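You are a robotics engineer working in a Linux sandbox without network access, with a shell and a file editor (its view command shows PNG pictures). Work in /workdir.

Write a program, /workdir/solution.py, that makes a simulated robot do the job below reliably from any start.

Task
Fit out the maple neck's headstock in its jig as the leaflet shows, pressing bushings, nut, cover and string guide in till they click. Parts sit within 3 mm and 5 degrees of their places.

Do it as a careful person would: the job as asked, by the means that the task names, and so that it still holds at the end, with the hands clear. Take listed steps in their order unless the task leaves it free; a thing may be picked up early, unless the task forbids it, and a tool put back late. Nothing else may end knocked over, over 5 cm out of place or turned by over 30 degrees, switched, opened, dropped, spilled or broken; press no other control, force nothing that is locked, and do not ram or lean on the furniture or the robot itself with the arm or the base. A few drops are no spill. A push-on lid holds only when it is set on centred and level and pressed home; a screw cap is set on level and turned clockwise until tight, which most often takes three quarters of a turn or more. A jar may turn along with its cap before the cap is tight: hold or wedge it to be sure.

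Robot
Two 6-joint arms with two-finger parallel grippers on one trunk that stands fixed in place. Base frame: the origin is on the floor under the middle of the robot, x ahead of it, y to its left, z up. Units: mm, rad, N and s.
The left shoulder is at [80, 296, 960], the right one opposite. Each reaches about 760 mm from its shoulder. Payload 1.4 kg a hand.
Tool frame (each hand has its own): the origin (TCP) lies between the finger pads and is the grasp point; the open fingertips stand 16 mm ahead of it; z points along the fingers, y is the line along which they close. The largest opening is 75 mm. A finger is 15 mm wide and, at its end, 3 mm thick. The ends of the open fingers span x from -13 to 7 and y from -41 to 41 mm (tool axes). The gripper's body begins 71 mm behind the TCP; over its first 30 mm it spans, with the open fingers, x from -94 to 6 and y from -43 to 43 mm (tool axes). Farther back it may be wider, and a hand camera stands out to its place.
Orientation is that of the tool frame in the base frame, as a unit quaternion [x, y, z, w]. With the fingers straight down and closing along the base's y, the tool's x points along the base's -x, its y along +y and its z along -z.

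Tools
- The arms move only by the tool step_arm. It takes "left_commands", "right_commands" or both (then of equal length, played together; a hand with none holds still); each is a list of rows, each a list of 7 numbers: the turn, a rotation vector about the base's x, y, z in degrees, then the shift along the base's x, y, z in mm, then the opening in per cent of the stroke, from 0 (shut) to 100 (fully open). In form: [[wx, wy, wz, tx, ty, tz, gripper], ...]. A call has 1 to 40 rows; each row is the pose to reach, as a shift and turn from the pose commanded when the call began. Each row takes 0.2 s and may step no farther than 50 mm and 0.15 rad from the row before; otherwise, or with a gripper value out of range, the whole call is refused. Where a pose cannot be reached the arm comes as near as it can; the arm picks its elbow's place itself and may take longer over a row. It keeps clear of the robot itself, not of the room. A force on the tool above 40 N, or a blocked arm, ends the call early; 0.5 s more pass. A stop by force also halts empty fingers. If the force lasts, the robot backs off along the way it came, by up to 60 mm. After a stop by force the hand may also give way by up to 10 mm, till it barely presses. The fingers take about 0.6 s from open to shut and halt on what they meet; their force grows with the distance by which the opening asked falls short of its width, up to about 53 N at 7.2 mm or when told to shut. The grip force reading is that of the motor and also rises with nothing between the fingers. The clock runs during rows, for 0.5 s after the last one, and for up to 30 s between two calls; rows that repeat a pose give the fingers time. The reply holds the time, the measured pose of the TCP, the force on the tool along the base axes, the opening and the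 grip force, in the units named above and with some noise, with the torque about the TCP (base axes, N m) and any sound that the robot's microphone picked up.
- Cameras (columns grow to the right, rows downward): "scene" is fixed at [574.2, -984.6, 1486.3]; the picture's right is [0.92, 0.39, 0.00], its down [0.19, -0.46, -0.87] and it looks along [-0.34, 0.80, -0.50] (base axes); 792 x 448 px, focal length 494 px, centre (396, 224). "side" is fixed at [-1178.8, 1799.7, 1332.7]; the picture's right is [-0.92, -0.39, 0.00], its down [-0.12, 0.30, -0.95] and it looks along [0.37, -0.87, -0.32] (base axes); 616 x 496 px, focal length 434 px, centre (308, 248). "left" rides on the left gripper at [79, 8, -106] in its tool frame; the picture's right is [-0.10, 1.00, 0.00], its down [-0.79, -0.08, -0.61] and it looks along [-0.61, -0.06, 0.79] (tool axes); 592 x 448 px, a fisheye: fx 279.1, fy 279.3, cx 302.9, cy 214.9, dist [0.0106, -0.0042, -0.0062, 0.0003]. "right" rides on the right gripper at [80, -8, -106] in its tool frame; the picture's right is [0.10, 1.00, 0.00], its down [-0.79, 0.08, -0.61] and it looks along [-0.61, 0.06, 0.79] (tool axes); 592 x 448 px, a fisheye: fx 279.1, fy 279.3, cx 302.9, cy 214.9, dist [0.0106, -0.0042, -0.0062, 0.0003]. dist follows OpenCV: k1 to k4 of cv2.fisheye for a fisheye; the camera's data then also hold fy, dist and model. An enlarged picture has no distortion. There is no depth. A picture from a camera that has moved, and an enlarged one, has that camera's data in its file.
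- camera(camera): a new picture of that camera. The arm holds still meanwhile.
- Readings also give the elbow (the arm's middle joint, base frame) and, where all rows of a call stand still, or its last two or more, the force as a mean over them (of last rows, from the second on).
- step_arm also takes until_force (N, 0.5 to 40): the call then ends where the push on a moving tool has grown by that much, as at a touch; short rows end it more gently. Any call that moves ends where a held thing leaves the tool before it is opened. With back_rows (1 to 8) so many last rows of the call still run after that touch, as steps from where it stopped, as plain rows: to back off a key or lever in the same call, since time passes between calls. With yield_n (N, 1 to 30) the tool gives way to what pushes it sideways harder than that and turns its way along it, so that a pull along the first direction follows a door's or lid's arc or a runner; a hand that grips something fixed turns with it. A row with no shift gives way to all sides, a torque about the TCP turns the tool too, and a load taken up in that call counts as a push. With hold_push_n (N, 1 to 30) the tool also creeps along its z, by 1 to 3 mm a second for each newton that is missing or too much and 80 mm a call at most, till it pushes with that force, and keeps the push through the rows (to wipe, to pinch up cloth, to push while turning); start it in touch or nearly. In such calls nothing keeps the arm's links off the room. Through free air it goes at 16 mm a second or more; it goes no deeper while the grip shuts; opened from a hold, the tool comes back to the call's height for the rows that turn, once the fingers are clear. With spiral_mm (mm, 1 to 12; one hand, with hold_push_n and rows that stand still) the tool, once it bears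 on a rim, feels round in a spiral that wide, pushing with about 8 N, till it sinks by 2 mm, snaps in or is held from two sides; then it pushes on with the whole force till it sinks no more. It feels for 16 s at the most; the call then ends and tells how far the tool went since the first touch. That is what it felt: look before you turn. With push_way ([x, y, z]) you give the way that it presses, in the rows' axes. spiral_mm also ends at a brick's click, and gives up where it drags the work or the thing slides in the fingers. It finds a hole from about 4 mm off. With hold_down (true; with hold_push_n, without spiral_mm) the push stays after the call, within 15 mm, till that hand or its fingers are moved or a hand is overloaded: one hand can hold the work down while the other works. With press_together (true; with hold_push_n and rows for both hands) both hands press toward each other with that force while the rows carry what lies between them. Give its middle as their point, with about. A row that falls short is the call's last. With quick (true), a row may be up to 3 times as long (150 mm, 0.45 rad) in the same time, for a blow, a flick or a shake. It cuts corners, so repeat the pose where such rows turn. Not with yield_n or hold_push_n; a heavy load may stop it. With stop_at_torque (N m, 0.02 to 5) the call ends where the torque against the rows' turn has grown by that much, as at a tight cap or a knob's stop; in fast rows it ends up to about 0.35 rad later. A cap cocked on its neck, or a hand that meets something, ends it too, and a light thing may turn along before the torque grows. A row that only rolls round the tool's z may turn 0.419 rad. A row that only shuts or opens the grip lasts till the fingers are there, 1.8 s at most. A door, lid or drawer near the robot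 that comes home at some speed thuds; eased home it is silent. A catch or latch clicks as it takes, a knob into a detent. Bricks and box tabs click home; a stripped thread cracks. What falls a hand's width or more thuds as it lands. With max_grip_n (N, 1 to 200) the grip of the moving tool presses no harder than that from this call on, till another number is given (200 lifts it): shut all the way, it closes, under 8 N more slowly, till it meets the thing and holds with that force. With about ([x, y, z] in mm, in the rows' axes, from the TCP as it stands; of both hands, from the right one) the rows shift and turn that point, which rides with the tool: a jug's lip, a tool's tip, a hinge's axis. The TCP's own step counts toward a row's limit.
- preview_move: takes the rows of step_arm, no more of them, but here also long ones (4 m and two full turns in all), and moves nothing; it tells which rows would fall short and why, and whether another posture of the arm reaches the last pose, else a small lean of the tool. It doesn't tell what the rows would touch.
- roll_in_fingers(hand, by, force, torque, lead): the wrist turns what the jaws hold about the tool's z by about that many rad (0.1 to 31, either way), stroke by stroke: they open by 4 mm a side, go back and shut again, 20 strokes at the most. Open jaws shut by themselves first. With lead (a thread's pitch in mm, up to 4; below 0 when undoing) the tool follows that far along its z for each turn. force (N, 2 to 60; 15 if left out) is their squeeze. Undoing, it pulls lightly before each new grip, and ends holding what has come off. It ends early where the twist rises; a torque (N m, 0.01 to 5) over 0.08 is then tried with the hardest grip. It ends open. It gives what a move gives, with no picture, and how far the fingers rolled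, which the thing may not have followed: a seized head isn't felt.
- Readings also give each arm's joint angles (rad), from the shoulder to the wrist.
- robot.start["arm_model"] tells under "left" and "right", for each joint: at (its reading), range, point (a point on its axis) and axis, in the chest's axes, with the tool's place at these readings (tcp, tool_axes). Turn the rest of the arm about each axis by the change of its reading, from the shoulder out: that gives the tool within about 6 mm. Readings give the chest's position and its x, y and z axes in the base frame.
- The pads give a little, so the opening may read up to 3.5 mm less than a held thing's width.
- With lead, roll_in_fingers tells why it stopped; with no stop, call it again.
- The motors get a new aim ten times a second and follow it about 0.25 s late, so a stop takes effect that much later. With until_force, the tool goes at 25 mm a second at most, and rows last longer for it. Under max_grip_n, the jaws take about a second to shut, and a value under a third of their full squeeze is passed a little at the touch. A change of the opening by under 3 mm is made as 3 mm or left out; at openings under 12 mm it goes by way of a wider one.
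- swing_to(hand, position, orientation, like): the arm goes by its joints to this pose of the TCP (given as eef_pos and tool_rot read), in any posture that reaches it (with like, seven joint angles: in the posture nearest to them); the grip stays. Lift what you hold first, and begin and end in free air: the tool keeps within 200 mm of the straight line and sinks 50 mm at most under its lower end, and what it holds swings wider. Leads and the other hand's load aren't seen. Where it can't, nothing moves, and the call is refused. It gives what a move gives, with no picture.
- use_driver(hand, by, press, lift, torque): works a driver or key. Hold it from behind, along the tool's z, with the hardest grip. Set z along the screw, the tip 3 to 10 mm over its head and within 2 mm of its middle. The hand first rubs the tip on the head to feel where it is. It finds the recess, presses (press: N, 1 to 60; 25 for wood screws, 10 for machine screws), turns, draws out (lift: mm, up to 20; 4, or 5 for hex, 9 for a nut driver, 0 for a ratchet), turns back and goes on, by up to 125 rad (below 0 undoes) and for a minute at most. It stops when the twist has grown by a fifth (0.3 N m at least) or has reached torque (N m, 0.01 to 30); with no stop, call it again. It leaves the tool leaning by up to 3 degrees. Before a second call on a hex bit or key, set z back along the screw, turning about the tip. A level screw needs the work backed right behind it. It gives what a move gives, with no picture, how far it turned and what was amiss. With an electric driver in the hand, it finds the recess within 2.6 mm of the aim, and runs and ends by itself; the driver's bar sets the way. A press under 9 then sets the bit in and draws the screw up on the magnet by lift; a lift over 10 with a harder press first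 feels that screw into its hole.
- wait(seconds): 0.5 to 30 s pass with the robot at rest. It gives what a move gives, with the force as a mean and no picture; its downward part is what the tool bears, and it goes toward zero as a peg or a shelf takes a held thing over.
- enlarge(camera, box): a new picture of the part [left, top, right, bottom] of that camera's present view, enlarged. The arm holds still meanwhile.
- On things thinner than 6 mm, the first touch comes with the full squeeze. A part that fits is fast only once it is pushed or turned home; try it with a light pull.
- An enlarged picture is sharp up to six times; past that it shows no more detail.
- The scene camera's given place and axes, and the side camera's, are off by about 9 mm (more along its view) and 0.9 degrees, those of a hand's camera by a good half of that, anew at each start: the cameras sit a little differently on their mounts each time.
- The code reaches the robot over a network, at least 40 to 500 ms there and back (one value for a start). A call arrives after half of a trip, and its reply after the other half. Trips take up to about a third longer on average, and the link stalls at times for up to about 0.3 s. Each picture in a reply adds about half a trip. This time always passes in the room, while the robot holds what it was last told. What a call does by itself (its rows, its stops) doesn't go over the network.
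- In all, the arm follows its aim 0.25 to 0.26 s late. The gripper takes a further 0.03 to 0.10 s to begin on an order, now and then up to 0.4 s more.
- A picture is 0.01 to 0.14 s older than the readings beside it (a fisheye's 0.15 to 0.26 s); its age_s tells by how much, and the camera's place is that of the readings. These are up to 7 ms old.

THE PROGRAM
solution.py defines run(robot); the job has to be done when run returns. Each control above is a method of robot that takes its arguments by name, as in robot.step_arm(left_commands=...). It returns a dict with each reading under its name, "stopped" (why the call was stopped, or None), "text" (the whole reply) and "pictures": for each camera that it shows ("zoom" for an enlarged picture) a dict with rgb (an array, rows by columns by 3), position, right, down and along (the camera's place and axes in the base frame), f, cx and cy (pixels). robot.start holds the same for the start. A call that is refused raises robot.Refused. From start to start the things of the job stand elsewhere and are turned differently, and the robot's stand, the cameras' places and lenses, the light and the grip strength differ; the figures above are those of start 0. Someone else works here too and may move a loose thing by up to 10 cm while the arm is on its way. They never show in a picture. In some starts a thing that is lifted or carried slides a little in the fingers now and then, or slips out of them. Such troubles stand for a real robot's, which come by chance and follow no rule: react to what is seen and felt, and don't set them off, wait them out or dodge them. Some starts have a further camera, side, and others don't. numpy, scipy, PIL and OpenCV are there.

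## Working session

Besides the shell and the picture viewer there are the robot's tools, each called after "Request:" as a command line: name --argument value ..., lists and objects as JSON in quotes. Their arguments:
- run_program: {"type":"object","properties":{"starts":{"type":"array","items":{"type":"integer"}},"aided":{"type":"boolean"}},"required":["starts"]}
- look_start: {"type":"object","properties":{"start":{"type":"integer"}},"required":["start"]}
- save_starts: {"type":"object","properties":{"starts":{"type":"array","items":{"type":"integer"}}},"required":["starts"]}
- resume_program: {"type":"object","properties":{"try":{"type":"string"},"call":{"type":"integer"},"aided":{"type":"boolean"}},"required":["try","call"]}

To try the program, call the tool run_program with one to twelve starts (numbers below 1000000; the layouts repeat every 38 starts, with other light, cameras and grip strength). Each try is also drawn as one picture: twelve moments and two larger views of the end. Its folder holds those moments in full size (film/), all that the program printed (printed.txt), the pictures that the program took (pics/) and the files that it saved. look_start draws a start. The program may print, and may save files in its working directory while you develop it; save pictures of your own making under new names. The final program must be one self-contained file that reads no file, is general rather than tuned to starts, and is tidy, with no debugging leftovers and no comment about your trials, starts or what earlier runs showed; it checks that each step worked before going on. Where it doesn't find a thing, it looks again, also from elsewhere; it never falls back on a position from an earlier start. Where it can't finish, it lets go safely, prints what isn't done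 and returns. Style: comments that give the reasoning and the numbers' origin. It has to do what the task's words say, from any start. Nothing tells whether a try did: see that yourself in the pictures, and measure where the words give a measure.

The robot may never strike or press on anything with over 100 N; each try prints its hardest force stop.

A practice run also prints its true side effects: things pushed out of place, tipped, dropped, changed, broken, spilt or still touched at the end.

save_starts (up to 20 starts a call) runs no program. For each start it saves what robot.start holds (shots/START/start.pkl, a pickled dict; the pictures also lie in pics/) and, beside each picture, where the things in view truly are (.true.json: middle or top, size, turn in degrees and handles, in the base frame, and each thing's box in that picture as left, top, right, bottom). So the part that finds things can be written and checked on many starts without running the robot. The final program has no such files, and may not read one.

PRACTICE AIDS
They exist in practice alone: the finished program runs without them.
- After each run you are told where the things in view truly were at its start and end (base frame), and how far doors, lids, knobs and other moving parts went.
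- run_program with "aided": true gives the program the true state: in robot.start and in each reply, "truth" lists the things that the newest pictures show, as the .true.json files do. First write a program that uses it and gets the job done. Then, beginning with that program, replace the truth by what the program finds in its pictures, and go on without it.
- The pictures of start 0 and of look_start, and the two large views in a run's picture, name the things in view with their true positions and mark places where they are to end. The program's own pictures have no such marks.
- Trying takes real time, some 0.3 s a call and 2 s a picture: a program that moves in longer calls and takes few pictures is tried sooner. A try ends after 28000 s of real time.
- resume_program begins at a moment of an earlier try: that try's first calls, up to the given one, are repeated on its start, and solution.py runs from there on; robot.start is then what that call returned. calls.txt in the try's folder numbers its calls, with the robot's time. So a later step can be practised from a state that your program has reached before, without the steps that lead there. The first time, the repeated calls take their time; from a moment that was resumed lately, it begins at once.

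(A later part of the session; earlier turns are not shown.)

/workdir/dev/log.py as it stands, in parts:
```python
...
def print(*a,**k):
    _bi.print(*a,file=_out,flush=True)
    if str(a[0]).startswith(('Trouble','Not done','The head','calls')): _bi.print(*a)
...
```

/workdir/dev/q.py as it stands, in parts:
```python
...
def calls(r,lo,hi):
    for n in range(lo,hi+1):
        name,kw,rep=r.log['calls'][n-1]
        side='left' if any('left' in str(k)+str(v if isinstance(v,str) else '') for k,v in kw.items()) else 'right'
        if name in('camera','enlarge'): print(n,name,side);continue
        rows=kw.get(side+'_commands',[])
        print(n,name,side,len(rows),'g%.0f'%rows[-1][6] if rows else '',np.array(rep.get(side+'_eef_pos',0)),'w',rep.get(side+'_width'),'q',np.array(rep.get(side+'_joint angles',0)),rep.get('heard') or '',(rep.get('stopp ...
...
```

Request:
run_program --starts '[20,21,22,23,24,25,26,27,28,29,30,31]'

```text
start 20: the program ran to its end; ended at 1915 s after 849 calls; force stops 0; side effects: none; picture: runs/057_start20/film.png
truly, at the start (base frame, mm): fretted maple neck middle [410.0, -37.0, 753.0], turned -91.0 degrees; gold machine head middle [551.0, -12.0, 760.0], turned -78.0 degrees; gold machine head middle [505.0, -76.0, 760.0], turned -123.0 degrees; gold machine head middle [566.0, -109.0, 760.0], turned 163.0 degrees; gold machine head middle [644.0, -373.0, 760.0], turned 127.0 degrees; gold machine head middle [492.0, -176.0, 760.0], turned -30.0 degrees; gold machine head middle [526.0, -321.0, 760.0], turned -105.0 degrees; gold bushing middle [517.0, 353.0, 757.0], turned -94.0 degrees; gold bushing middle [536.0, 317.0, 757.0], turned -86.0 degrees; gold bushing middle [512.0, 275.0, 757.0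], turned -91.0 degrees; gold bushing middle [532.0, 235.0, 757.0], turned -93.0 degrees; gold bushing middle [525.0, 202.0, 757.0], turned -90.0 degrees; gold bushing middle [536.0, 165.0, 757.0], turned -94.0 degrees; truss rod cover middle [525.0, 115.0, 753.0], turned -90.0 degrees; silver string guide middle [525.0, 73.0, 753.0], turned -90.0 degrees; white string nut middle [525.0, 37.0, 757.0], turned -90.0 degrees
truly, at the end (base frame, mm): fretted maple neck middle [625.0, 3.0, 784.0], turned -90.0 degrees; gold machine head middle [659.0, -252.0, 777.0], turned -90.0 degrees; gold machine head middle [591.0, -252.0, 777.0], turned 90.0 degrees; gold machine head middle [591.0, -214.0, 777.0], turned 90.0 degrees; gold machine head middle [591.0, -290.0, 777.0], turned 90.0 degrees; gold machine head middle [659.0, -290.0, 777.0], turned -90.0 degrees; gold machine head middle [659.0, -214.0, 777.0], turned -90.0 degrees; gold bushing middle [646.0, -290.0, 783.0], turned -174.0 degrees; gold bushing middle [646.0, -214.0, 783.0], turned -159.0 degrees; gold bushing middle [646.0, -252.0, 783.0], turned -168.0 degrees; gold bushing middle [604.0, -290.0, 783.0], turned 177.0 degrees; gold bushing middle [604.0, -214.0, 783.0], turned -165.0 degrees; gold bushing middle [604.0, -252.0, 783.0], turned -168.0 degrees; truss rod cover middle [625.0, -176.0, 783.0], turned -91.0 degrees; silver string guide middle [625.0, -233.0, 786.0], turned -150.0 degrees; white string nut middle [625.0, -137.0, 797.0], turned -90.0 degrees
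The headstock is fitted out.

start 21: the program ran to its end; ended at 6050 s after 2804 calls; force stops 0; side effects: none; picture: runs/057_start21/film.png
truly, at the start (base frame, mm): fretted maple neck middle [315.0, 38.0, 753.0], turned -91.0 degrees; gold machine head middle [431.0, -23.0, 760.0], turned 107.0 degrees; gold machine head middle [421.0, -79.0, 760.0], turned -96.0 degrees; gold machine head middle [412.0, -129.0, 760.0], turned -81.0 degrees; gold machine head middle [357.0, -369.0, 760.0], turned 67.0 degrees; gold machine head middle [412.0, -242.0, 760.0], turned -111.0 degrees; gold machine head middle [524.0, -378.0, 760.0], turned -47.0 degrees; gold bushing middle [422.0, 358.0, 757.0], turned -86.0 degrees; gold bushing middle [425.0, 313.0, 757.0], turned -90.0 degrees; gold bushing middle [414.0, 277.0, 757.0], turned -85.0 degrees; gold bushing middle [414.0, 243.0, 757.0], turned -90.0 degrees; gold bushing middle [420.0, 195.0, 757.0], turned -83.0 degrees; gold bushing middle [435.0, 153.0, 757.0], turned -93.0 degrees; truss rod cover middle [425.0, 115.0, 753.0], turned -90.0 degrees; silver string guide middle [425.0, 73.0, 753.0], turned -90.0 degrees; white string nut middle [425.0, 37.0, 757.0], turned -90.0 degrees
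truly, at the end (base frame, mm): fretted maple neck middle [315.0, 38.0, 753.0], turned -91.0 degrees; gold machine head middle [402.0, -271.0, 760.0], turned 17.0 degrees; gold machine head middle [560.0, -301.0, 766.0], turned 113.0 degrees; gold machine head middle [559.0, -215.0, 777.0], turned -90.0 degrees; gold machine head middle [491.0, -253.0, 777.0], turned 90.0 degrees; gold machine head middle [559.0, -253.0, 777.0], turned -90.0 degrees; gold machine head middle [491.0, -291.0, 777.0], turned 90.0 degrees; gold bushing middle [422.0, 358.0, 757.0], turned -86.0 degrees; gold bushing middle [425.0, 313.0, 757.0], turned -90.0 degrees; gold bushing middle [414.0, 277.0, 757.0], turned -85.0 degrees; gold bushing middle [414.0, 243.0, 757.0], turned -90.0 degrees; gold bushing middle [420.0, 195.0, 757.0], turned -83.0 degrees; gold bushing middle [435.0, 153.0, 757.0], turned -93.0 degrees; truss rod cover middle [425.0, 115.0, 753.0], turned -90.0 degrees; silver string guide middle [425.0, 73.0, 753.0], turned -90.0 degrees; white string nut middle [425.0, 37.0, 757.0], turned -90.0 degrees
Trouble with the machine heads: the right arm cannot reach [ 559. -274.  844.].
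Trouble with the machine heads: the right hand is kept from its place.
Trouble with the machine heads: the right hand is kept from its place.
Trouble with the machine heads: the right hand is kept from its place.
Trouble with the machine heads: the right hand is kept from its place.
Not done: the machine heads, the neck, the bushings, the nut, the truss rod cover, the string guide

start 22: the program ran to its end; ended at 1529 s after 828 calls; force stops 0; side effects: none; picture: runs/057_start22/film.png
truly, at the start (base frame, mm): fretted maple neck middle [371.0, 101.0, 753.0], turned -90.0 degrees; gold machine head middle [490.0, -141.0, 760.0], turned -74.0 degrees; gold machine head middle [468.0, -69.0, 760.0], turned 169.0 degrees; gold machine head middle [463.0, 75.0, 760.0], turned -146.0 degrees; gold machine head middle [493.0, 8.0, 760.0], turned -152.0 degrees; gold machine head middle [387.0, -286.0, 760.0], turned 102.0 degrees; gold machine head middle [570.0, -289.0, 760.0], turned -40.0 degrees; gold bushing middle [488.0, 446.0, 757.0], turned -87.0 degrees; gold bushing middle [483.0, 415.0, 757.0], turned -86.0 degrees; gold bushing middle [475.0, 376.0, 757.0], turned -90.0 degrees; gold bushing middle [475.0, 339.0, 757.0], turned -90.0 degrees; gold bushing middle [483.0, 299.0, 757.0], turned -82.0 degrees; gold bushing middle [477.0, 257.0, 757.0], turned -99.0 degrees; truss rod cover middle [475.0, 215.0, 753.0], turned -90.0 degrees; silver string guide middle [475.0, 173.0, 753.0], turned -90.0 degrees; white string nut middle [475.0, 137.0, 757.0], turned -90.0 degrees
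truly, at the end (base frame, mm): fretted maple neck middle [575.0, 103.0, 784.0], turned -90.0 degrees; gold machine head middle [609.0, -115.0, 777.0], turned -90.0 degrees; gold machine head middle [541.0, -153.0, 777.0], turned 90.0 degrees; gold machine head middle [541.0, -191.0, 777.0], turned 90.0 degrees; gold machine head middle [609.0, -191.0, 777.0], turned -90.0 degrees; gold machine head middle [541.0, -115.0, 777.0], turned 90.0 degrees; gold machine head middle [609.0, -153.0, 777.0], turned -90.0 degrees; gold bushing middle [554.0, -152.0, 783.0], turned -131.0 degrees; gold bushing middle [554.0, -114.0, 783.0], turned -159.0 degrees; gold bushing middle [596.0, -152.0, 783.0], turned -149.0 degrees; gold bushing middle [596.0, -190.0, 783.0], turned -135.0 degrees; gold bushing middle [596.0, -114.0, 783.0], turned -155.0 degrees; gold bushing middle [554.0, -190.0, 783.0], turned -83.0 degrees; truss rod cover middle [575.0, -76.0, 783.0], turned -90.0 degrees; silver string guide middle [575.0, -133.0, 786.0], turned -119.0 degrees; white string nut middle [575.0, -37.0, 797.0], turned -90.0 degrees
The headstock is fitted out.

start 23: the program ran to its end; ended at 1538 s after 824 calls; force stops 0; side effects: none; picture: runs/057_start23/film.png
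truly, at the start (base frame, mm): fretted maple neck middle [418.0, -69.0, 753.0], turned -89.0 degrees; gold machine head middle [508.0, -47.0, 760.0], turned -88.0 degrees; gold machine head middle [519.0, -3.0, 760.0], turned 98.0 degrees; gold machine head middle [535.0, -134.0, 760.0], turned 54.0 degrees; gold machine head middle [542.0, -216.0, 760.0], turned 116.0 degrees; gold machine head middle [558.0, -370.0, 760.0], turned -127.0 degrees; gold machine head middle [539.0, -276.0, 760.0], turned 138.0 degrees; gold bushing middle [535.0, 361.0, 757.0], turned -102.0 degrees; gold bushing middle [518.0, 319.0, 757.0], turned -96.0 degrees; gold bushing middle [533.0, 282.0, 757.0], turned -75.0 degrees; gold bushing middle [535.0, 247.0, 757.0], turned -94.0 degrees; gold bushing middle [534.0, 208.0, 757.0], turned -83.0 degrees; gold bushing middle [534.0, 155.0, 757.0], turned -83.0 degrees; truss rod cover middle [525.0, 115.0, 753.0], turned -90.0 degrees; silver string guide middle [525.0, 73.0, 753.0], turned -90.0 degrees; white string nut middle [525.0, 37.0, 757.0], turned -90.0 degrees
truly, at the end (base frame, mm): fretted maple neck middle [624.0, 3.0, 784.0], turned -90.0 degrees; gold machine head middle [659.0, -252.0, 777.0], turned -90.0 degrees; gold machine head middle [591.0, -290.0, 777.0], turned 90.0 degrees; gold machine head middle [591.0, -252.0, 777.0], turned 90.0 degrees; gold machine head middle [591.0, -214.0, 777.0], turned 90.0 degrees; gold machine head middle [659.0, -214.0, 777.0], turned -90.0 degrees; gold machine head middle [659.0, -290.0, 777.0], turned -90.0 degrees; gold bushing middle [646.0, -252.0, 783.0], turned 136.0 degrees; gold bushing middle [645.0, -214.0, 783.0], turned -154.0 degrees; gold bushing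 middle [646.0, -290.0, 783.0], turned -167.0 degrees; gold bushing middle [603.0, -214.0, 783.0], turned 161.0 degrees; gold bushing middle [604.0, -252.0, 783.0], turned -171.0 degrees; gold bushing middle [604.0, -290.0, 783.0], turned -130.0 degrees; truss rod cover middle [624.0, -176.0, 783.0], turned -89.0 degrees; silver string guide middle [624.0, -233.0, 786.0], turned -135.0 degrees; white string nut middle [624.0, -137.0, 797.0], turned -90.0 degrees
The headstock is fitted out.

start 24: the program ran to its end; ended at 1460 s after 775 calls; force stops 0; side effects: none; picture: runs/057_start24/film.png
truly, at the start (base frame, mm): fretted maple neck middle [314.0, 141.0, 753.0], turned -88.0 degrees; gold machine head middle [428.0, 45.0, 760.0], turned -93.0 degrees; gold machine head middle [438.0, -13.0, 760.0], turned -93.0 degrees; gold machine head middle [424.0, 85.0, 760.0], turned -86.0 degrees; gold machine head middle [323.0, -282.0, 760.0], turned -177.0 degrees; gold machine head middle [464.0, -90.0, 760.0], turned 151.0 degrees; gold machine head middle [414.0, -114.0, 760.0], turned 13.0 degrees; gold bushing middle [413.0, 449.0, 757.0], turned -85.0 degrees; gold bushing middle [416.0, 416.0, 757.0], turned -90.0 degrees; gold bushing middle [425.0, 376.0, 757.0], turned -90.0 degrees; gold bushing middle [436.0, 333.0, 757.0], turned -82.0 degrees; gold bushing middle [425.0, 302.0, 757.0], turned -90.0 degrees; gold bushing middle [420.0, 256.0, 757.0], turned -92.0 degrees; truss rod cover middle [425.0, 215.0, 753.0], turned -90.0 degrees; silver string guide middle [425.0, 173.0, 753.0], turned -90.0 degrees; white string nut middle [425.0, 137.0, 757.0], turned -90.0 degrees
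truly, at the end (base frame, mm): fretted maple neck middle [525.0, 103.0, 784.0], turned -90.0 degrees; gold machine head middle [559.0, -152.0, 777.0], turned -90.0 degrees; gold machine head middle [559.0, -114.0, 777.0], turned -90.0 degrees; gold machine head middle [491.0, -190.0, 777.0], turned 90.0 degrees; gold machine head middle [559.0, -190.0, 777.0], turned -90.0 degrees; gold machine head middle [491.0, -114.0, 777.0], turned 90.0 degrees; gold machine head middle [491.0, -152.0, 777.0], turned 90.0 degrees; gold bushing middle [504.0, -152.0, 783.0], turned 141.0 degrees; gold bushing middle [504.0, -114.0, 783.0], turned -136.0 degrees; gold bushing middle [546.0, -114.0, 783.0], turned -179.0 degrees; gold bushing middle [546.0, -190.0, 783.0], turned 171.0 degrees; gold bushing middle [546.0, -152.0, 783.0], turned 165.0 degrees; gold bushing middle [504.0, -190.0, 783.0], turned 105.0 degrees; truss rod cover middle [525.0, -76.0, 783.0], turned -87.0 degrees; silver string guide middle [525.0, -133.0, 786.0], turned -137.0 degrees; white string nut middle [525.0, -38.0, 797.0], turned -90.0 degrees
The headstock is fitted out.

start 25: the program ran to its end; ended at 1827 s after 944 calls; force stops 0; side effects: none; picture: runs/057_start25/film.png
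truly, at the start (base frame, mm): fretted maple neck middle [415.0, 14.0, 753.0], turned -90.0 degrees; gold machine head middle [513.0, -35.0, 760.0], turned -69.0 degrees; gold machine head middle [541.0, -87.0, 760.0], turned 102.0 degrees; gold machine head middle [532.0, -152.0, 760.0], turned -94.0 degrees; gold machine head middle [454.0, -348.0, 760.0], turned 111.0 degrees; gold machine head middle [496.0, -213.0, 760.0], turned -12.0 degrees; gold machine head middle [536.0, -350.0, 760.0], turned -104.0 degrees; gold bushing middle [534.0, 347.0, 757.0], turned -86.0 degrees; gold bushing middle [517.0, 307.0, 757.0], turned -86.0 degrees; gold bushing middle [536.0, 271.0, 757.0], turned -87.0 degrees; gold bushing middle [525.0, 239.0, 757.0], turned -90.0 degrees; gold bushing middle [538.0, 200.0, 757.0], turned -91.0 degrees; gold bushing middle [525.0, 165.0, 757.0], turned -74.0 degrees; truss rod cover middle [525.0, 115.0, 753.0], turned -90.0 degrees; white string nut middle [525.0, 47.0, 757.0], turned -92.0 degrees
truly, at the end (base frame, mm): fretted maple neck middle [625.0, 3.0, 784.0], turned -90.0 degrees; gold machine head middle [659.0, -291.0, 777.0], turned -90.0 degrees; gold machine head middle [591.0, -215.0, 777.0], turned 90.0 degrees; gold machine head middle [659.0, -253.0, 777.0], turned -90.0 degrees; gold machine head middle [591.0, -253.0, 777.0], turned 90.0 degrees; gold machine head middle [591.0, -291.0, 777.0], turned 90.0 degrees; gold machine head middle [659.0, -215.0, 777.0], turned -90.0 degrees; gold bushing middle [646.0, -290.0, 783.0], turned -177.0 degrees; gold bushing middle [604.0, -214.0, 783.0], turned -150.0 degrees; gold bushing middle [604.0, -290.0, 783.0], turned -177.0 degrees; gold bushing middle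 [604.0, -252.0, 783.0], turned -166.0 degrees; gold bushing middle [646.0, -214.0, 783.0], turned -164.0 degrees; gold bushing middle [646.0, -252.0, 783.0], turned 15.0 degrees; truss rod cover middle [625.0, -176.0, 783.0], turned -90.0 degrees; silver string guide middle [625.0, -233.0, 786.0], turned -75.0 degrees; white string nut middle [625.0, -137.0, 797.0], turned -90.0 degrees
Trouble with the bushings: the left arm cannot reach [414. -25. 830.].
Trouble with the string guide: the right arm cannot reach [ 605. -228.  843.].
The headstock is fitted out.

start 26: the program ran to its end; ended at 1572 s after 709 calls; force stops 0; side effects: none; picture: runs/057_start26/film.png
truly, at the start (base frame, mm): fretted maple neck middle [330.0, -48.0, 753.0], turned -90.0 degrees; gold machine head middle [404.0, -233.0, 760.0], turned -44.0 degrees; gold machine head middle [469.0, -128.0, 764.0], turned -49.0 degrees; gold machine head middle [268.0, 81.0, 760.0], turned 3.0 degrees; gold machine head middle [421.0, -311.0, 760.0], turned 26.0 degrees; gold machine head middle [434.0, -411.0, 760.0], turned -56.0 degrees; gold machine head middle [298.0, -449.0, 760.0], turned 153.0 degrees; gold bushing middle [416.0, 294.0, 757.0], turned -94.0 degrees; gold bushing middle [425.0, 263.0, 757.0], turned -90.0 degrees; gold bushing middle [430.0, 231.0, 757.0], turned -90.0 degrees; gold bushing middle [435.0, 195.0, 757.0], turned -81.0 degrees; gold bushing middle [422.0, 159.0, 757.0], turned -106.0 degrees; gold bushing middle [427.0, 127.0, 757.0], turned -89.0 degrees; truss rod cover middle [425.0, 65.0, 753.0], turned -90.0 degrees; silver string guide middle [425.0, 23.0, 753.0], turned -90.0 degrees; white string nut middle [425.0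, -13.0, 757.0], turned -90.0 degrees
truly, at the end (base frame, mm): fretted maple neck middle [525.0, -47.0, 784.0], turned -90.0 degrees; gold machine head middle [559.0, -303.0, 777.0], turned -90.0 degrees; gold machine head middle [491.0, -341.0, 777.0], turned 90.0 degrees; gold machine head middle [559.0, -265.0, 777.0], turned -90.0 degrees; gold machine head middle [491.0, -265.0, 777.0], turned 90.0 degrees; gold machine head middle [559.0, -341.0, 777.0], turned -90.0 degrees; gold machine head middle [491.0, -303.0, 777.0], turned 90.0 degrees; gold bushing middle [504.0, -264.0, 783.0], turned 178.0 degrees; gold bushing middle [546.0, -340.0, 783.0], turned -149.0 degrees; gold bushing middle [504.0, -302.0, 783.0], turned -165.0 degrees; gold bushing middle [504.0, -340.0, 783.0], turned 173.0 degrees; gold bushing middle [546.0, -302.0, 783.0], turned -151.0 degrees; gold bushing middle [546.0, -264.0, 783.0], turned -104.0 degrees; truss rod cover middle [525.0, -226.0, 783.0], turned -89.0 degrees; silver string guide middle [525.0, -283.0, 786.0], turned -119.0 degrees; white string nut middle [525.0, -187.0, 797.0], turned -90.0 degrees
The headstock is fitted out.

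start 27: the program ran to its end; ended at 1343 s after 715 calls; force stops 0; side effects: none; picture: runs/057_start27/film.png
truly, at the start (base frame, mm): fretted maple neck middle [320.0, -18.0, 753.0], turned -88.0 degrees; gold machine head middle [422.0, -43.0, 760.0], turned -89.0 degrees; gold machine head middle [406.0, -95.0, 760.0], turned -176.0 degrees; gold machine head middle [439.0, -193.0, 760.0], turned -57.0 degrees; gold machine head middle [437.0, -293.0, 760.0], turned 61.0 degrees; gold machine head middle [301.0, -401.0, 760.0], turned -93.0 degrees; gold machine head middle [409.0, -401.0, 760.0], turned 101.0 degrees; gold bushing middle [439.0, 297.0, 757.0], turned -92.0 degrees; gold bushing middle [415.0, 260.0, 757.0], turned -94.0 degrees; gold bushing middle [414.0, 221.0, 757.0], turned -82.0 degrees; gold bushing middle [417.0, 185.0, 757.0], turned -89.0 degrees; gold bushing middle [425.0, 152.0, 757.0], turned -90.0 degrees; gold bushing middle [430.0, 108.0, 757.0], turned -92.0 degrees; truss rod cover middle [425.0, 65.0, 753.0], turned -90.0 degrees; silver string guide middle [425.0, 23.0, 753.0], turned -90.0 degrees; white string nut middle [425.0, -13.0, 757.0], turned -90.0 degrees
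truly, at the end (base frame, mm): fretted maple neck middle [524.0, -47.0, 784.0], turned -90.0 degrees; gold machine head middle [559.0, -341.0, 777.0], turned -90.0 degrees; gold machine head middle [491.0, -341.0, 777.0], turned 90.0 degrees; gold machine head middle [559.0, -265.0, 777.0], turned -90.0 degrees; gold machine head middle [491.0, -265.0, 777.0], turned 90.0 degrees; gold machine head middle [559.0, -303.0, 777.0], turned -90.0 degrees; gold machine head middle [491.0, -303.0, 777.0], turned 90.0 degrees; gold bushing middle [545.0, -340.0, 783.0], turned 133.0 degrees; gold bushing middle [503.0, -264.0, 783.0], turned 161.0 degrees; gold bushing middle [503.0, -302.0, 783.0], turned 175.0 degrees; gold bushing middle [503.0, -340.0, 783.0], turned 167.0 degrees; gold bushing middle [545.0, -302.0, 783.0], turned -134.0 degrees; gold bushing middle [545.0, -264.0, 783.0], turned 176.0 degrees; truss rod cover middle [524.0, -226.0, 783.0], turned -90.0 degrees; silver string guide middle [524.0, -283.0, 786.0], turned -134.0 degrees; white string nut middle [524.0, -187.0, 797.0], turned -90.0 degrees
The headstock is fitted out.

start 28: the program ran to its end; ended at 1458 s after 768 calls; force stops 0; side effects: none; picture: runs/057_start28/film.png
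truly, at the start (base frame, mm): fretted maple neck middle [426.0, 6.0, 753.0], turned -91.0 degrees; gold machine head middle [522.0, -57.0, 760.0], turned -146.0 degrees; gold machine head middle [504.0, -130.0, 760.0], turned 153.0 degrees; gold machine head middle [630.0, -410.0, 760.0], turned 65.0 degrees; gold machine head middle [533.0, -210.0, 760.0], turned 169.0 degrees; gold machine head middle [521.0, -339.0, 760.0], turned 78.0 degrees; gold machine head middle [454.0, -428.0, 760.0], turned 90.0 degrees; gold bushing middle [535.0, 303.0, 757.0], turned -93.0 degrees; gold bushing middle [525.0, 263.0, 757.0], turned -90.0 degrees; gold bushing middle [528.0, 233.0, 757.0], turned -85.0 degrees; gold bushing middle [537.0, 194.0, 757.0], turned -94.0 degrees; gold bushing middle [537.0, 158.0, 757.0], turned -87.0 degrees; gold bushing middle [537.0, 113.0, 757.0], turned -90.0 degrees; truss rod cover middle [525.0, 65.0, 753.0], turned -90.0 degrees; silver string guide middle [525.0, 23.0, 753.0], turned -90.0 degrees; white string nut middle [525.0, -13.0, 757.0], turned -90.0 degrees
truly, at the end (base frame, mm): fretted maple neck middle [625.0, -47.0, 784.0], turned -90.0 degrees; gold machine head middle [659.0, -265.0, 777.0], turned -90.0 degrees; gold machine head middle [659.0, -341.0, 777.0], turned -90.0 degrees; gold machine head middle [591.0, -341.0, 777.0], turned 90.0 degrees; gold machine head middle [659.0, -303.0, 777.0], turned -90.0 degrees; gold machine head middle [591.0, -265.0, 777.0], turned 90.0 degrees; gold machine head middle [591.0, -303.0, 777.0], turned 90.0 degrees; gold bushing middle [645.0, -302.0, 783.0], turned -170.0 degrees; gold bushing middle [604.0, -264.0, 783.0], turned -136.0 degrees; gold bushing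 middle [603.0, -302.0, 783.0], turned 138.0 degrees; gold bushing middle [645.0, -340.0, 783.0], turned 159.0 degrees; gold bushing middle [603.0, -340.0, 783.0], turned -158.0 degrees; gold bushing middle [646.0, -264.0, 783.0], turned -120.0 degrees; truss rod cover middle [625.0, -226.0, 783.0], turned -89.0 degrees; silver string guide middle [624.0, -283.0, 786.0], turned -121.0 degrees; white string nut middle [625.0, -187.0, 797.0], turned -90.0 degrees
The headstock is fitted out.

start 29: the program ran to its end; ended at 1633 s after 736 calls; force stops 0; side effects: none; picture: runs/057_start29/film.png
truly, at the start (base frame, mm): fretted maple neck middle [383.0, -2.0, 753.0], turned -91.0 degrees; gold machine head middle [487.0, -83.0, 760.0], turned 139.0 degrees; gold machine head middle [464.0, -291.0, 760.0], turned 84.0 degrees; gold machine head middle [512.0, -157.0, 760.0], turned 7.0 degrees; gold machine head middle [468.0, -237.0, 760.0], turned -84.0 degrees; gold machine head middle [617.0, -404.0, 760.0], turned -34.0 degrees; gold machine head middle [480.0, -367.0, 760.0], turned 29.0 degrees; gold bushing middle [483.0, 299.0, 757.0], turned -84.0 degrees; gold bushing middle [475.0, 263.0, 757.0], turned -90.0 degrees; gold bushing middle [475.0, 226.0, 757.0], turned -90.0 degrees; gold bushing middle [475.0, 189.0, 757.0], turned -90.0 degrees; gold bushing middle [483.0, 151.0, 757.0], turned -94.0 degrees; gold bushing middle [469.0, 106.0, 757.0], turned -76.0 degrees; truss rod cover middle [475.0, 65.0, 753.0], turned -90.0 degrees; silver string guide middle [475.0, 23.0, 753.0], turned -90.0 degrees; white string nut middle [475.0, -13.0, 757.0], turned -90.0 degrees
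truly, at the end (base frame, mm): fretted maple neck middle [575.0, -47.0, 784.0], turned -90.0 degrees; gold machine head middle [541.0, -302.0, 777.0], turned 90.0 degrees; gold machine head middle [541.0, -264.0, 777.0], turned 90.0 degrees; gold machine head middle [609.0, -302.0, 777.0], turned -90.0 degrees; gold machine head middle [609.0, -264.0, 777.0], turned -90.0 degrees; gold machine head middle [541.0, -340.0, 777.0], turned 90.0 degrees; gold machine head middle [609.0, -340.0, 777.0], turned -90.0 degrees; gold bushing middle [595.0, -302.0, 783.0], turned -128.0 degrees; gold bushing middle [553.0, -340.0, 783.0], turned -119.0 degrees; gold bushing middle [553.0, -264.0, 783.0], turned 150.0 degrees; gold bushing middle [595.0, -340.0, 783.0], turned 151.0 degrees; gold bushing middle [553.0, -302.0, 783.0], turned -107.0 degrees; gold bushing middle [595.0, -264.0, 783.0], turned -122.0 degrees; truss rod cover middle [575.0, -226.0, 783.0], turned -90.0 degrees; silver string guide middle [574.0, -283.0, 786.0], turned -135.0 degrees; white string nut middle [575.0, -187.0, 797.0], turned -90.0 degrees
The headstock is fitted out.

start 30: the program ran to its end; ended at 1554 s after 755 calls; force stops 0; side effects: none; picture: runs/057_start30/film.png
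truly, at the start (base frame, mm): fretted maple neck middle [376.0, 63.0, 753.0], turned -90.0 degrees; gold machine head middle [479.0, -59.0, 760.0], turned -61.0 degrees; gold machine head middle [472.0, 37.0, 760.0], turned 106.0 degrees; gold machine head middle [519.0, -269.0, 760.0], turned 9.0 degrees; gold machine head middle [458.0, -346.0, 760.0], turned -111.0 degrees; gold machine head middle [476.0, -133.0, 760.0], turned -118.0 degrees; gold machine head middle [504.0, -212.0, 760.0], turned -72.0 degrees; gold bushing middle [464.0, 405.0, 757.0], turned -90.0 degrees; gold bushing middle [467.0, 360.0, 757.0], turned -101.0 degrees; gold bushing middle [482.0, 324.0, 757.0], turned -93.0 degrees; gold bushing middle [467.0, 283.0, 757.0], turned -91.0 degrees; gold bushing middle [483.0, 247.0, 757.0], turned -89.0 degrees; gold bushing middle [479.0, 205.0, 757.0], turned -94.0 degrees; truss rod cover middle [475.0, 165.0, 753.0], turned -90.0 degrees; silver string guide middle [475.0, 123.0, 753.0], turned -90.0 degrees; white string nut middle [475.0, 93.0, 757.0], turned -91.0 degrees
truly, at the end (base frame, mm): fretted maple neck middle [575.0, 53.0, 784.0], turned -90.0 degrees; gold machine head middle [609.0, -202.0, 777.0], turned -90.0 degrees; gold machine head middle [541.0, -241.0, 777.0], turned 90.0 degrees; gold machine head middle [541.0, -165.0, 777.0], turned 90.0 degrees; gold machine head middle [609.0, -164.0, 777.0], turned -90.0 degrees; gold machine head middle [541.0, -202.0, 777.0], turned 90.0 degrees; gold machine head middle [609.0, -240.0, 777.0], turned -90.0 degrees; gold bushing middle [554.0, -164.0, 783.0], turned -150.0 degrees; gold bushing middle [597.0, -202.0, 783.0], turned 161.0 degrees; gold bushing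 middle [596.0, -164.0, 783.0], turned 175.0 degrees; gold bushing middle [555.0, -202.0, 783.0], turned -180.0 degrees; gold bushing middle [597.0, -240.0, 783.0], turned -164.0 degrees; gold bushing middle [555.0, -240.0, 783.0], turned -104.0 degrees; truss rod cover middle [575.0, -126.0, 783.0], turned -90.0 degrees; silver string guide middle [575.0, -183.0, 786.0], turned -119.0 degrees; white string nut middle [575.0, -87.0, 797.0], turned -90.0 degrees
The headstock is fitted out.

start 31: the program ran to its end; ended at 1546 s after 775 calls; force stops 0; side effects: none; picture: runs/057_start31/film.png
truly, at the start (base frame, mm): fretted maple neck middle [376.0, -79.0, 753.0], turned -91.0 degrees; gold machine head middle [464.0, -146.0, 760.0], turned 51.0 degrees; gold machine head middle [472.0, -217.0, 760.0], turned -114.0 degrees; gold machine head middle [471.0, -356.0, 760.0], turned -7.0 degrees; gold machine head middle [467.0, -302.0, 760.0], turned -95.0 degrees; gold machine head middle [569.0, -454.0, 760.0], turned -116.0 degrees; gold machine head middle [506.0, -434.0, 760.0], turned -156.0 degrees; gold bushing middle [465.0, 246.0, 757.0], turned -97.0 degrees; gold bushing middle [465.0, 208.0, 757.0], turned -92.0 degrees; gold bushing middle [470.0, 169.0, 757.0], turned -85.0 degrees; gold bushing middle [463.0, 134.0, 757.0], turned -84.0 degrees; gold bushing middle [475.0, 102.0, 757.0], turned -90.0 degrees; gold bushing middle [463.0, 71.0, 757.0], turned -95.0 degrees; truss rod cover middle [475.0, 15.0, 753.0], turned -90.0 degrees; silver string guide middle [475.0, -27.0, 753.0], turned -90.0 degrees; white string nut middle [475.0, -63.0, 757.0], turned -90.0 degrees
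truly, at the end (base frame, mm): fretted maple neck middle [575.0, -97.0, 784.0], turned -90.0 degrees; gold machine head middle [541.0, -314.0, 777.0], turned 90.0 degrees; gold machine head middle [609.0, -390.0, 777.0], turned -90.0 degrees; gold machine head middle [541.0, -352.0, 777.0], turned 90.0 degrees; gold machine head middle [609.0, -314.0, 777.0], turned -90.0 degrees; gold machine head middle [609.0, -352.0, 777.0], turned -90.0 degrees; gold machine head middle [541.0, -390.0, 777.0], turned 90.0 degrees; gold bushing middle [553.0, -314.0, 783.0], turned -175.0 degrees; gold bushing middle [553.0, -352.0, 783.0], turned 177.0 degrees; gold bushing middle [553.0, -390.0, 783.0], turned 156.0 degrees; gold bushing middle [595.0, -390.0, 783.0], turned -128.0 degrees; gold bushing middle [595.0, -352.0, 783.0], turned -120.0 degrees; gold bushing middle [595.0, -314.0, 783.0], turned -96.0 degrees; truss rod cover middle [574.0, -276.0, 783.0], turned -90.0 degrees; silver string guide middle [574.0, -333.0, 786.0], turned -163.0 degrees; white string nut middle [574.0, -238.0, 797.0], turned -90.0 degrees
The headstock is fitted out.
```

View /workdir/runs/057_start21/film.png

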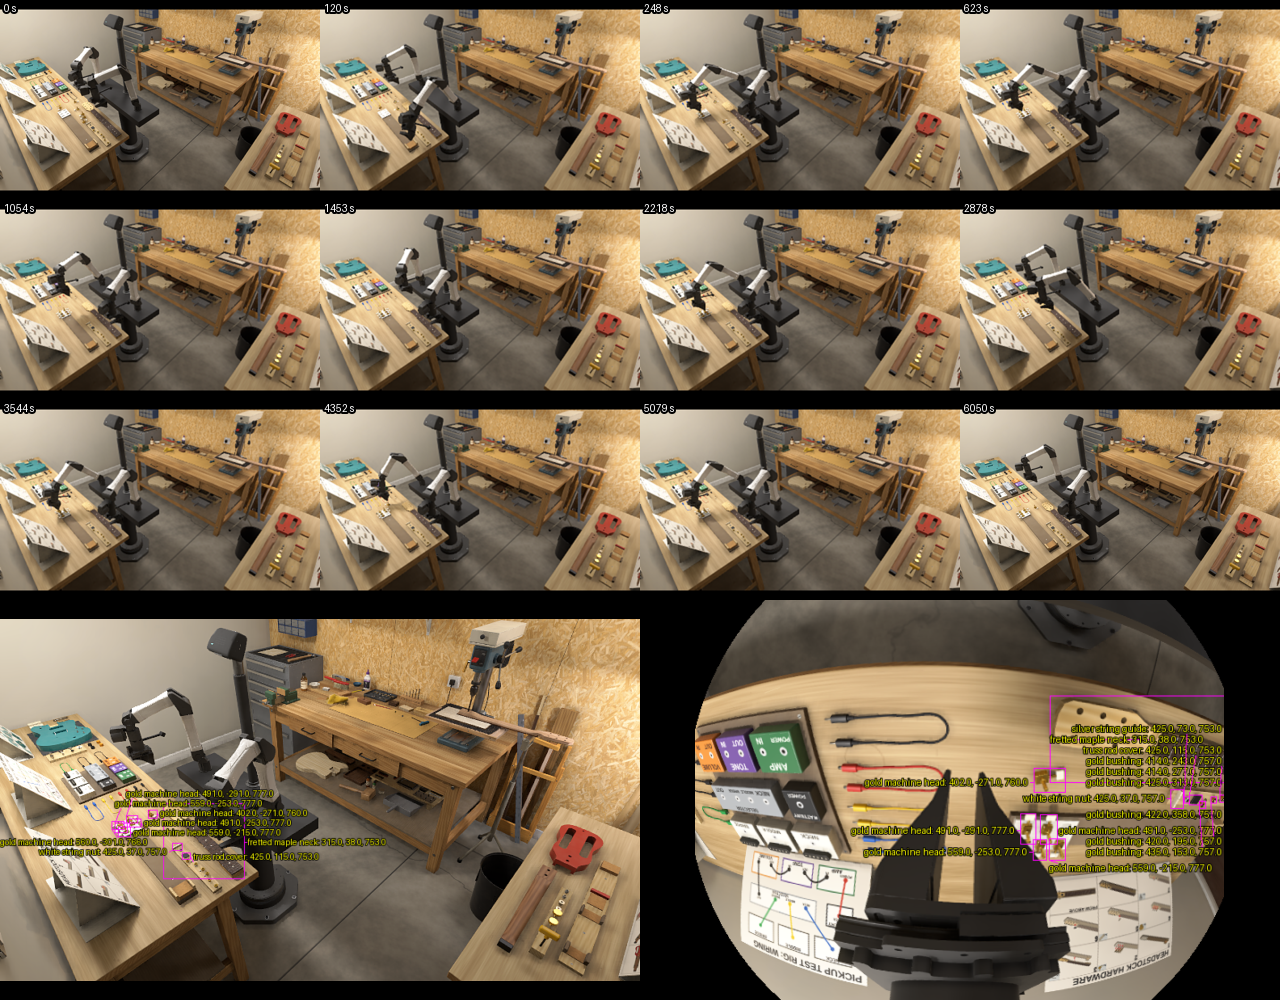

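```bash
cd /workdir; ls runs/057_start21; ls runs/057_start21/pics | wc -l; awk '{print $1,$2,$4}' runs/057_start21/calls.txt | head -420 | awk '{printf "%s:%s ",$1,substr($3,1,2)} END{print ""}' | fold -w 200 | head -20
```

```text
calls.txt
film
film.png
pics
printed.txt
solution.py
1384
1:sw 2:sw 3:st 4:ca 5:st 6:en 7:st 8:en 9:st 10:en 11:st 12:en 13:st 14:en 15:st 16:en 17:st 18:en 19:st 20:ca 21:st 22:en 23:st 24:en 25:st 26:en 27:st 28:en 29:st 30:en 31:st 32:en 33:st 34:st 35:en
 36:st 37:en 38:st 39:en 40:st 41:en 42:st 43:en 44:st 45:en 46:st 47:en 48:st 49:en 50:st 51:en 52:st 53:en 54:st 55:en 56:st 57:en 58:st 59:en 60:en 61:en 62:st 63:en 64:en 65:en 66:st 67:en 68:en 6
9:en 70:st 71:st 72:ca 73:en 74:en 75:en 76:en 77:en 78:en 79:st 80:en 81:st 82:st 83:st 84:st 85:st 86:en 87:st 88:st 89:st 90:st 91:st 92:st 93:st 94:st 95:en 96:st 97:en 98:st 99:st 100:st 101:st 1
02:st 103:en 104:st 105:st 106:st 107:st 108:st 109:st 110:st 111:st 112:en 113:st 114:en 115:st 116:st 117:st 118:st 119:st 120:en 121:st 122:st 123:st 124:st 125:st 126:st 127:st 128:st 129:st 130:s
t 131:en 132:st 133:en 134:st 135:en 136:st 137:en 138:st 139:st 140:st 141:st 142:st 143:st 144:st 145:en 146:st 147:st 148:st 149:st 150:st 151:st 152:st 153:st 154:en 155:st 156:en 157:st 158:st 15
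9:st 160:st 161:st 162:en 163:st 164:st 165:st 166:st 167:st 168:st 169:st 170:st 171:st 172:en 173:st 174:en 175:st 176:st 177:st 178:st 179:st 180:st 181:en 182:st 183:st 184:st 185:st 186:st 187:st
 188:st 189:st 190:st 191:en 192:st 193:en 194:st 195:en 196:st 197:en 198:st 199:ca 200:en 201:en 202:en 203:en 204:en 205:en 206:en 207:en 208:en 209:en 210:en 211:en 212:en 213:en 214:en 215:en 216
:en 217:st 218:en 219:st 220:en 221:st 222:en 223:st 224:en 225:st 226:en 227:st 228:en 229:st 230:en 231:st 232:en 233:st 234:en 235:st 236:en 237:st 238:en 239:st 240:en 241:st 242:en 243:st 244:en 
245:st 246:en 247:st 248:st 249:st 250:st 251:st 252:st 253:st 254:st 255:en 256:st 257:st 258:st 259:st 260:st 261:st 262:st 263:st 264:en 265:st 266:st 267:st 268:st 269:st 270:st 271:st 272:st 273:
st 274:en 275:st 276:st 277:st 278:st 279:st 280:st 281:st 282:st 283:st 284:en 285:st 286:en 287:st 288:en 289:st 290:en 291:st 292:en 293:st 294:st 295:st 296:st 297:st 298:st 299:st 300:en 301:st 3
02:st 303:st 304:st 305:st 306:st 307:st 308:st 309:en 310:st 311:en 312:st 313:en 314:st 315:st 316:st 317:st 318:st 319:st 320:en 321:st 322:st 323:st 324:st 325:st 326:st 327:st 328:st 329:en 330:s
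t 331:en 332:st 333:st 334:st 335:st 336:st 337:st 338:en 339:st 340:st 341:st 342:st 343:st 344:st 345:st 346:st 347:en 348:st 349:en 350:st 351:st 352:st 353:st 354:st 355:en 356:st 357:st 358:st 35
9:st 360:st 361:st 362:st 363:st 364:en 365:st 366:st 367:st 368:st 369:st 370:st 371:st 372:en 373:st 374:st 375:st 376:st 377:st 378:st 379:st 380:st 381:en 382:st 383:st 384:st 385:st 386:st 387:st
 388:st 389:en 390:st 391:st 392:st 393:st 394:st 395:st 396:st 397:st 398:en 399:st 400:st 401:st 402:st 403:st 404:st 405:st 406:en 407:st 408:st 409:st 410:st 411:st 412:st 413:st 414:st 415:st 416
:st 417:en 418:st 419:st 420:st 
```

```bash
cd /workdir && cat > dev/pics.py <<'E'
import sys,glob,os
from PIL import Image,ImageDraw
d=sys.argv[1];want=[int(a) for a in sys.argv[4:]];cols,size=int(sys.argv[2]),int(sys.argv[3])
ns=[int(l.split()[0]) for l in open(d+'/calls.txt') if l.split()[-1] in('enlarge','camera')]
fs=[f for f in sorted(glob.glob(d+'/pics/*.png'),key=lambda f:int(os.path.basename(f).split('_')[0])) if not os.path.basename(f).startswith('000_')]
F=dict(zip(ns,fs))
if len(want)==2: want=[n for n in ns if want[0]<=n<=want[1]]
M=Image.new('RGB',(cols*size,(len(want)+cols-1)//cols*size))
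for k,n in enumerate(want):
    im=Image.open(F[n]).convert('RGB').resize((size,size),Image.LANCZOS);ImageDraw.Draw(im).text((3,3),str(n),fill='red');M.paste(im,(k%cols*size,k//cols*size))
M.save('v/a.png');print(len(ns),len(fs),want)
E
python3 dev/pics.py runs/057_start21 5 300 86 198
```

```text
688 688 [86, 95, 97, 103, 112, 114, 120, 131, 133, 135, 137, 145, 154, 156, 162, 172, 174, 181, 191, 193, 195, 197]
```

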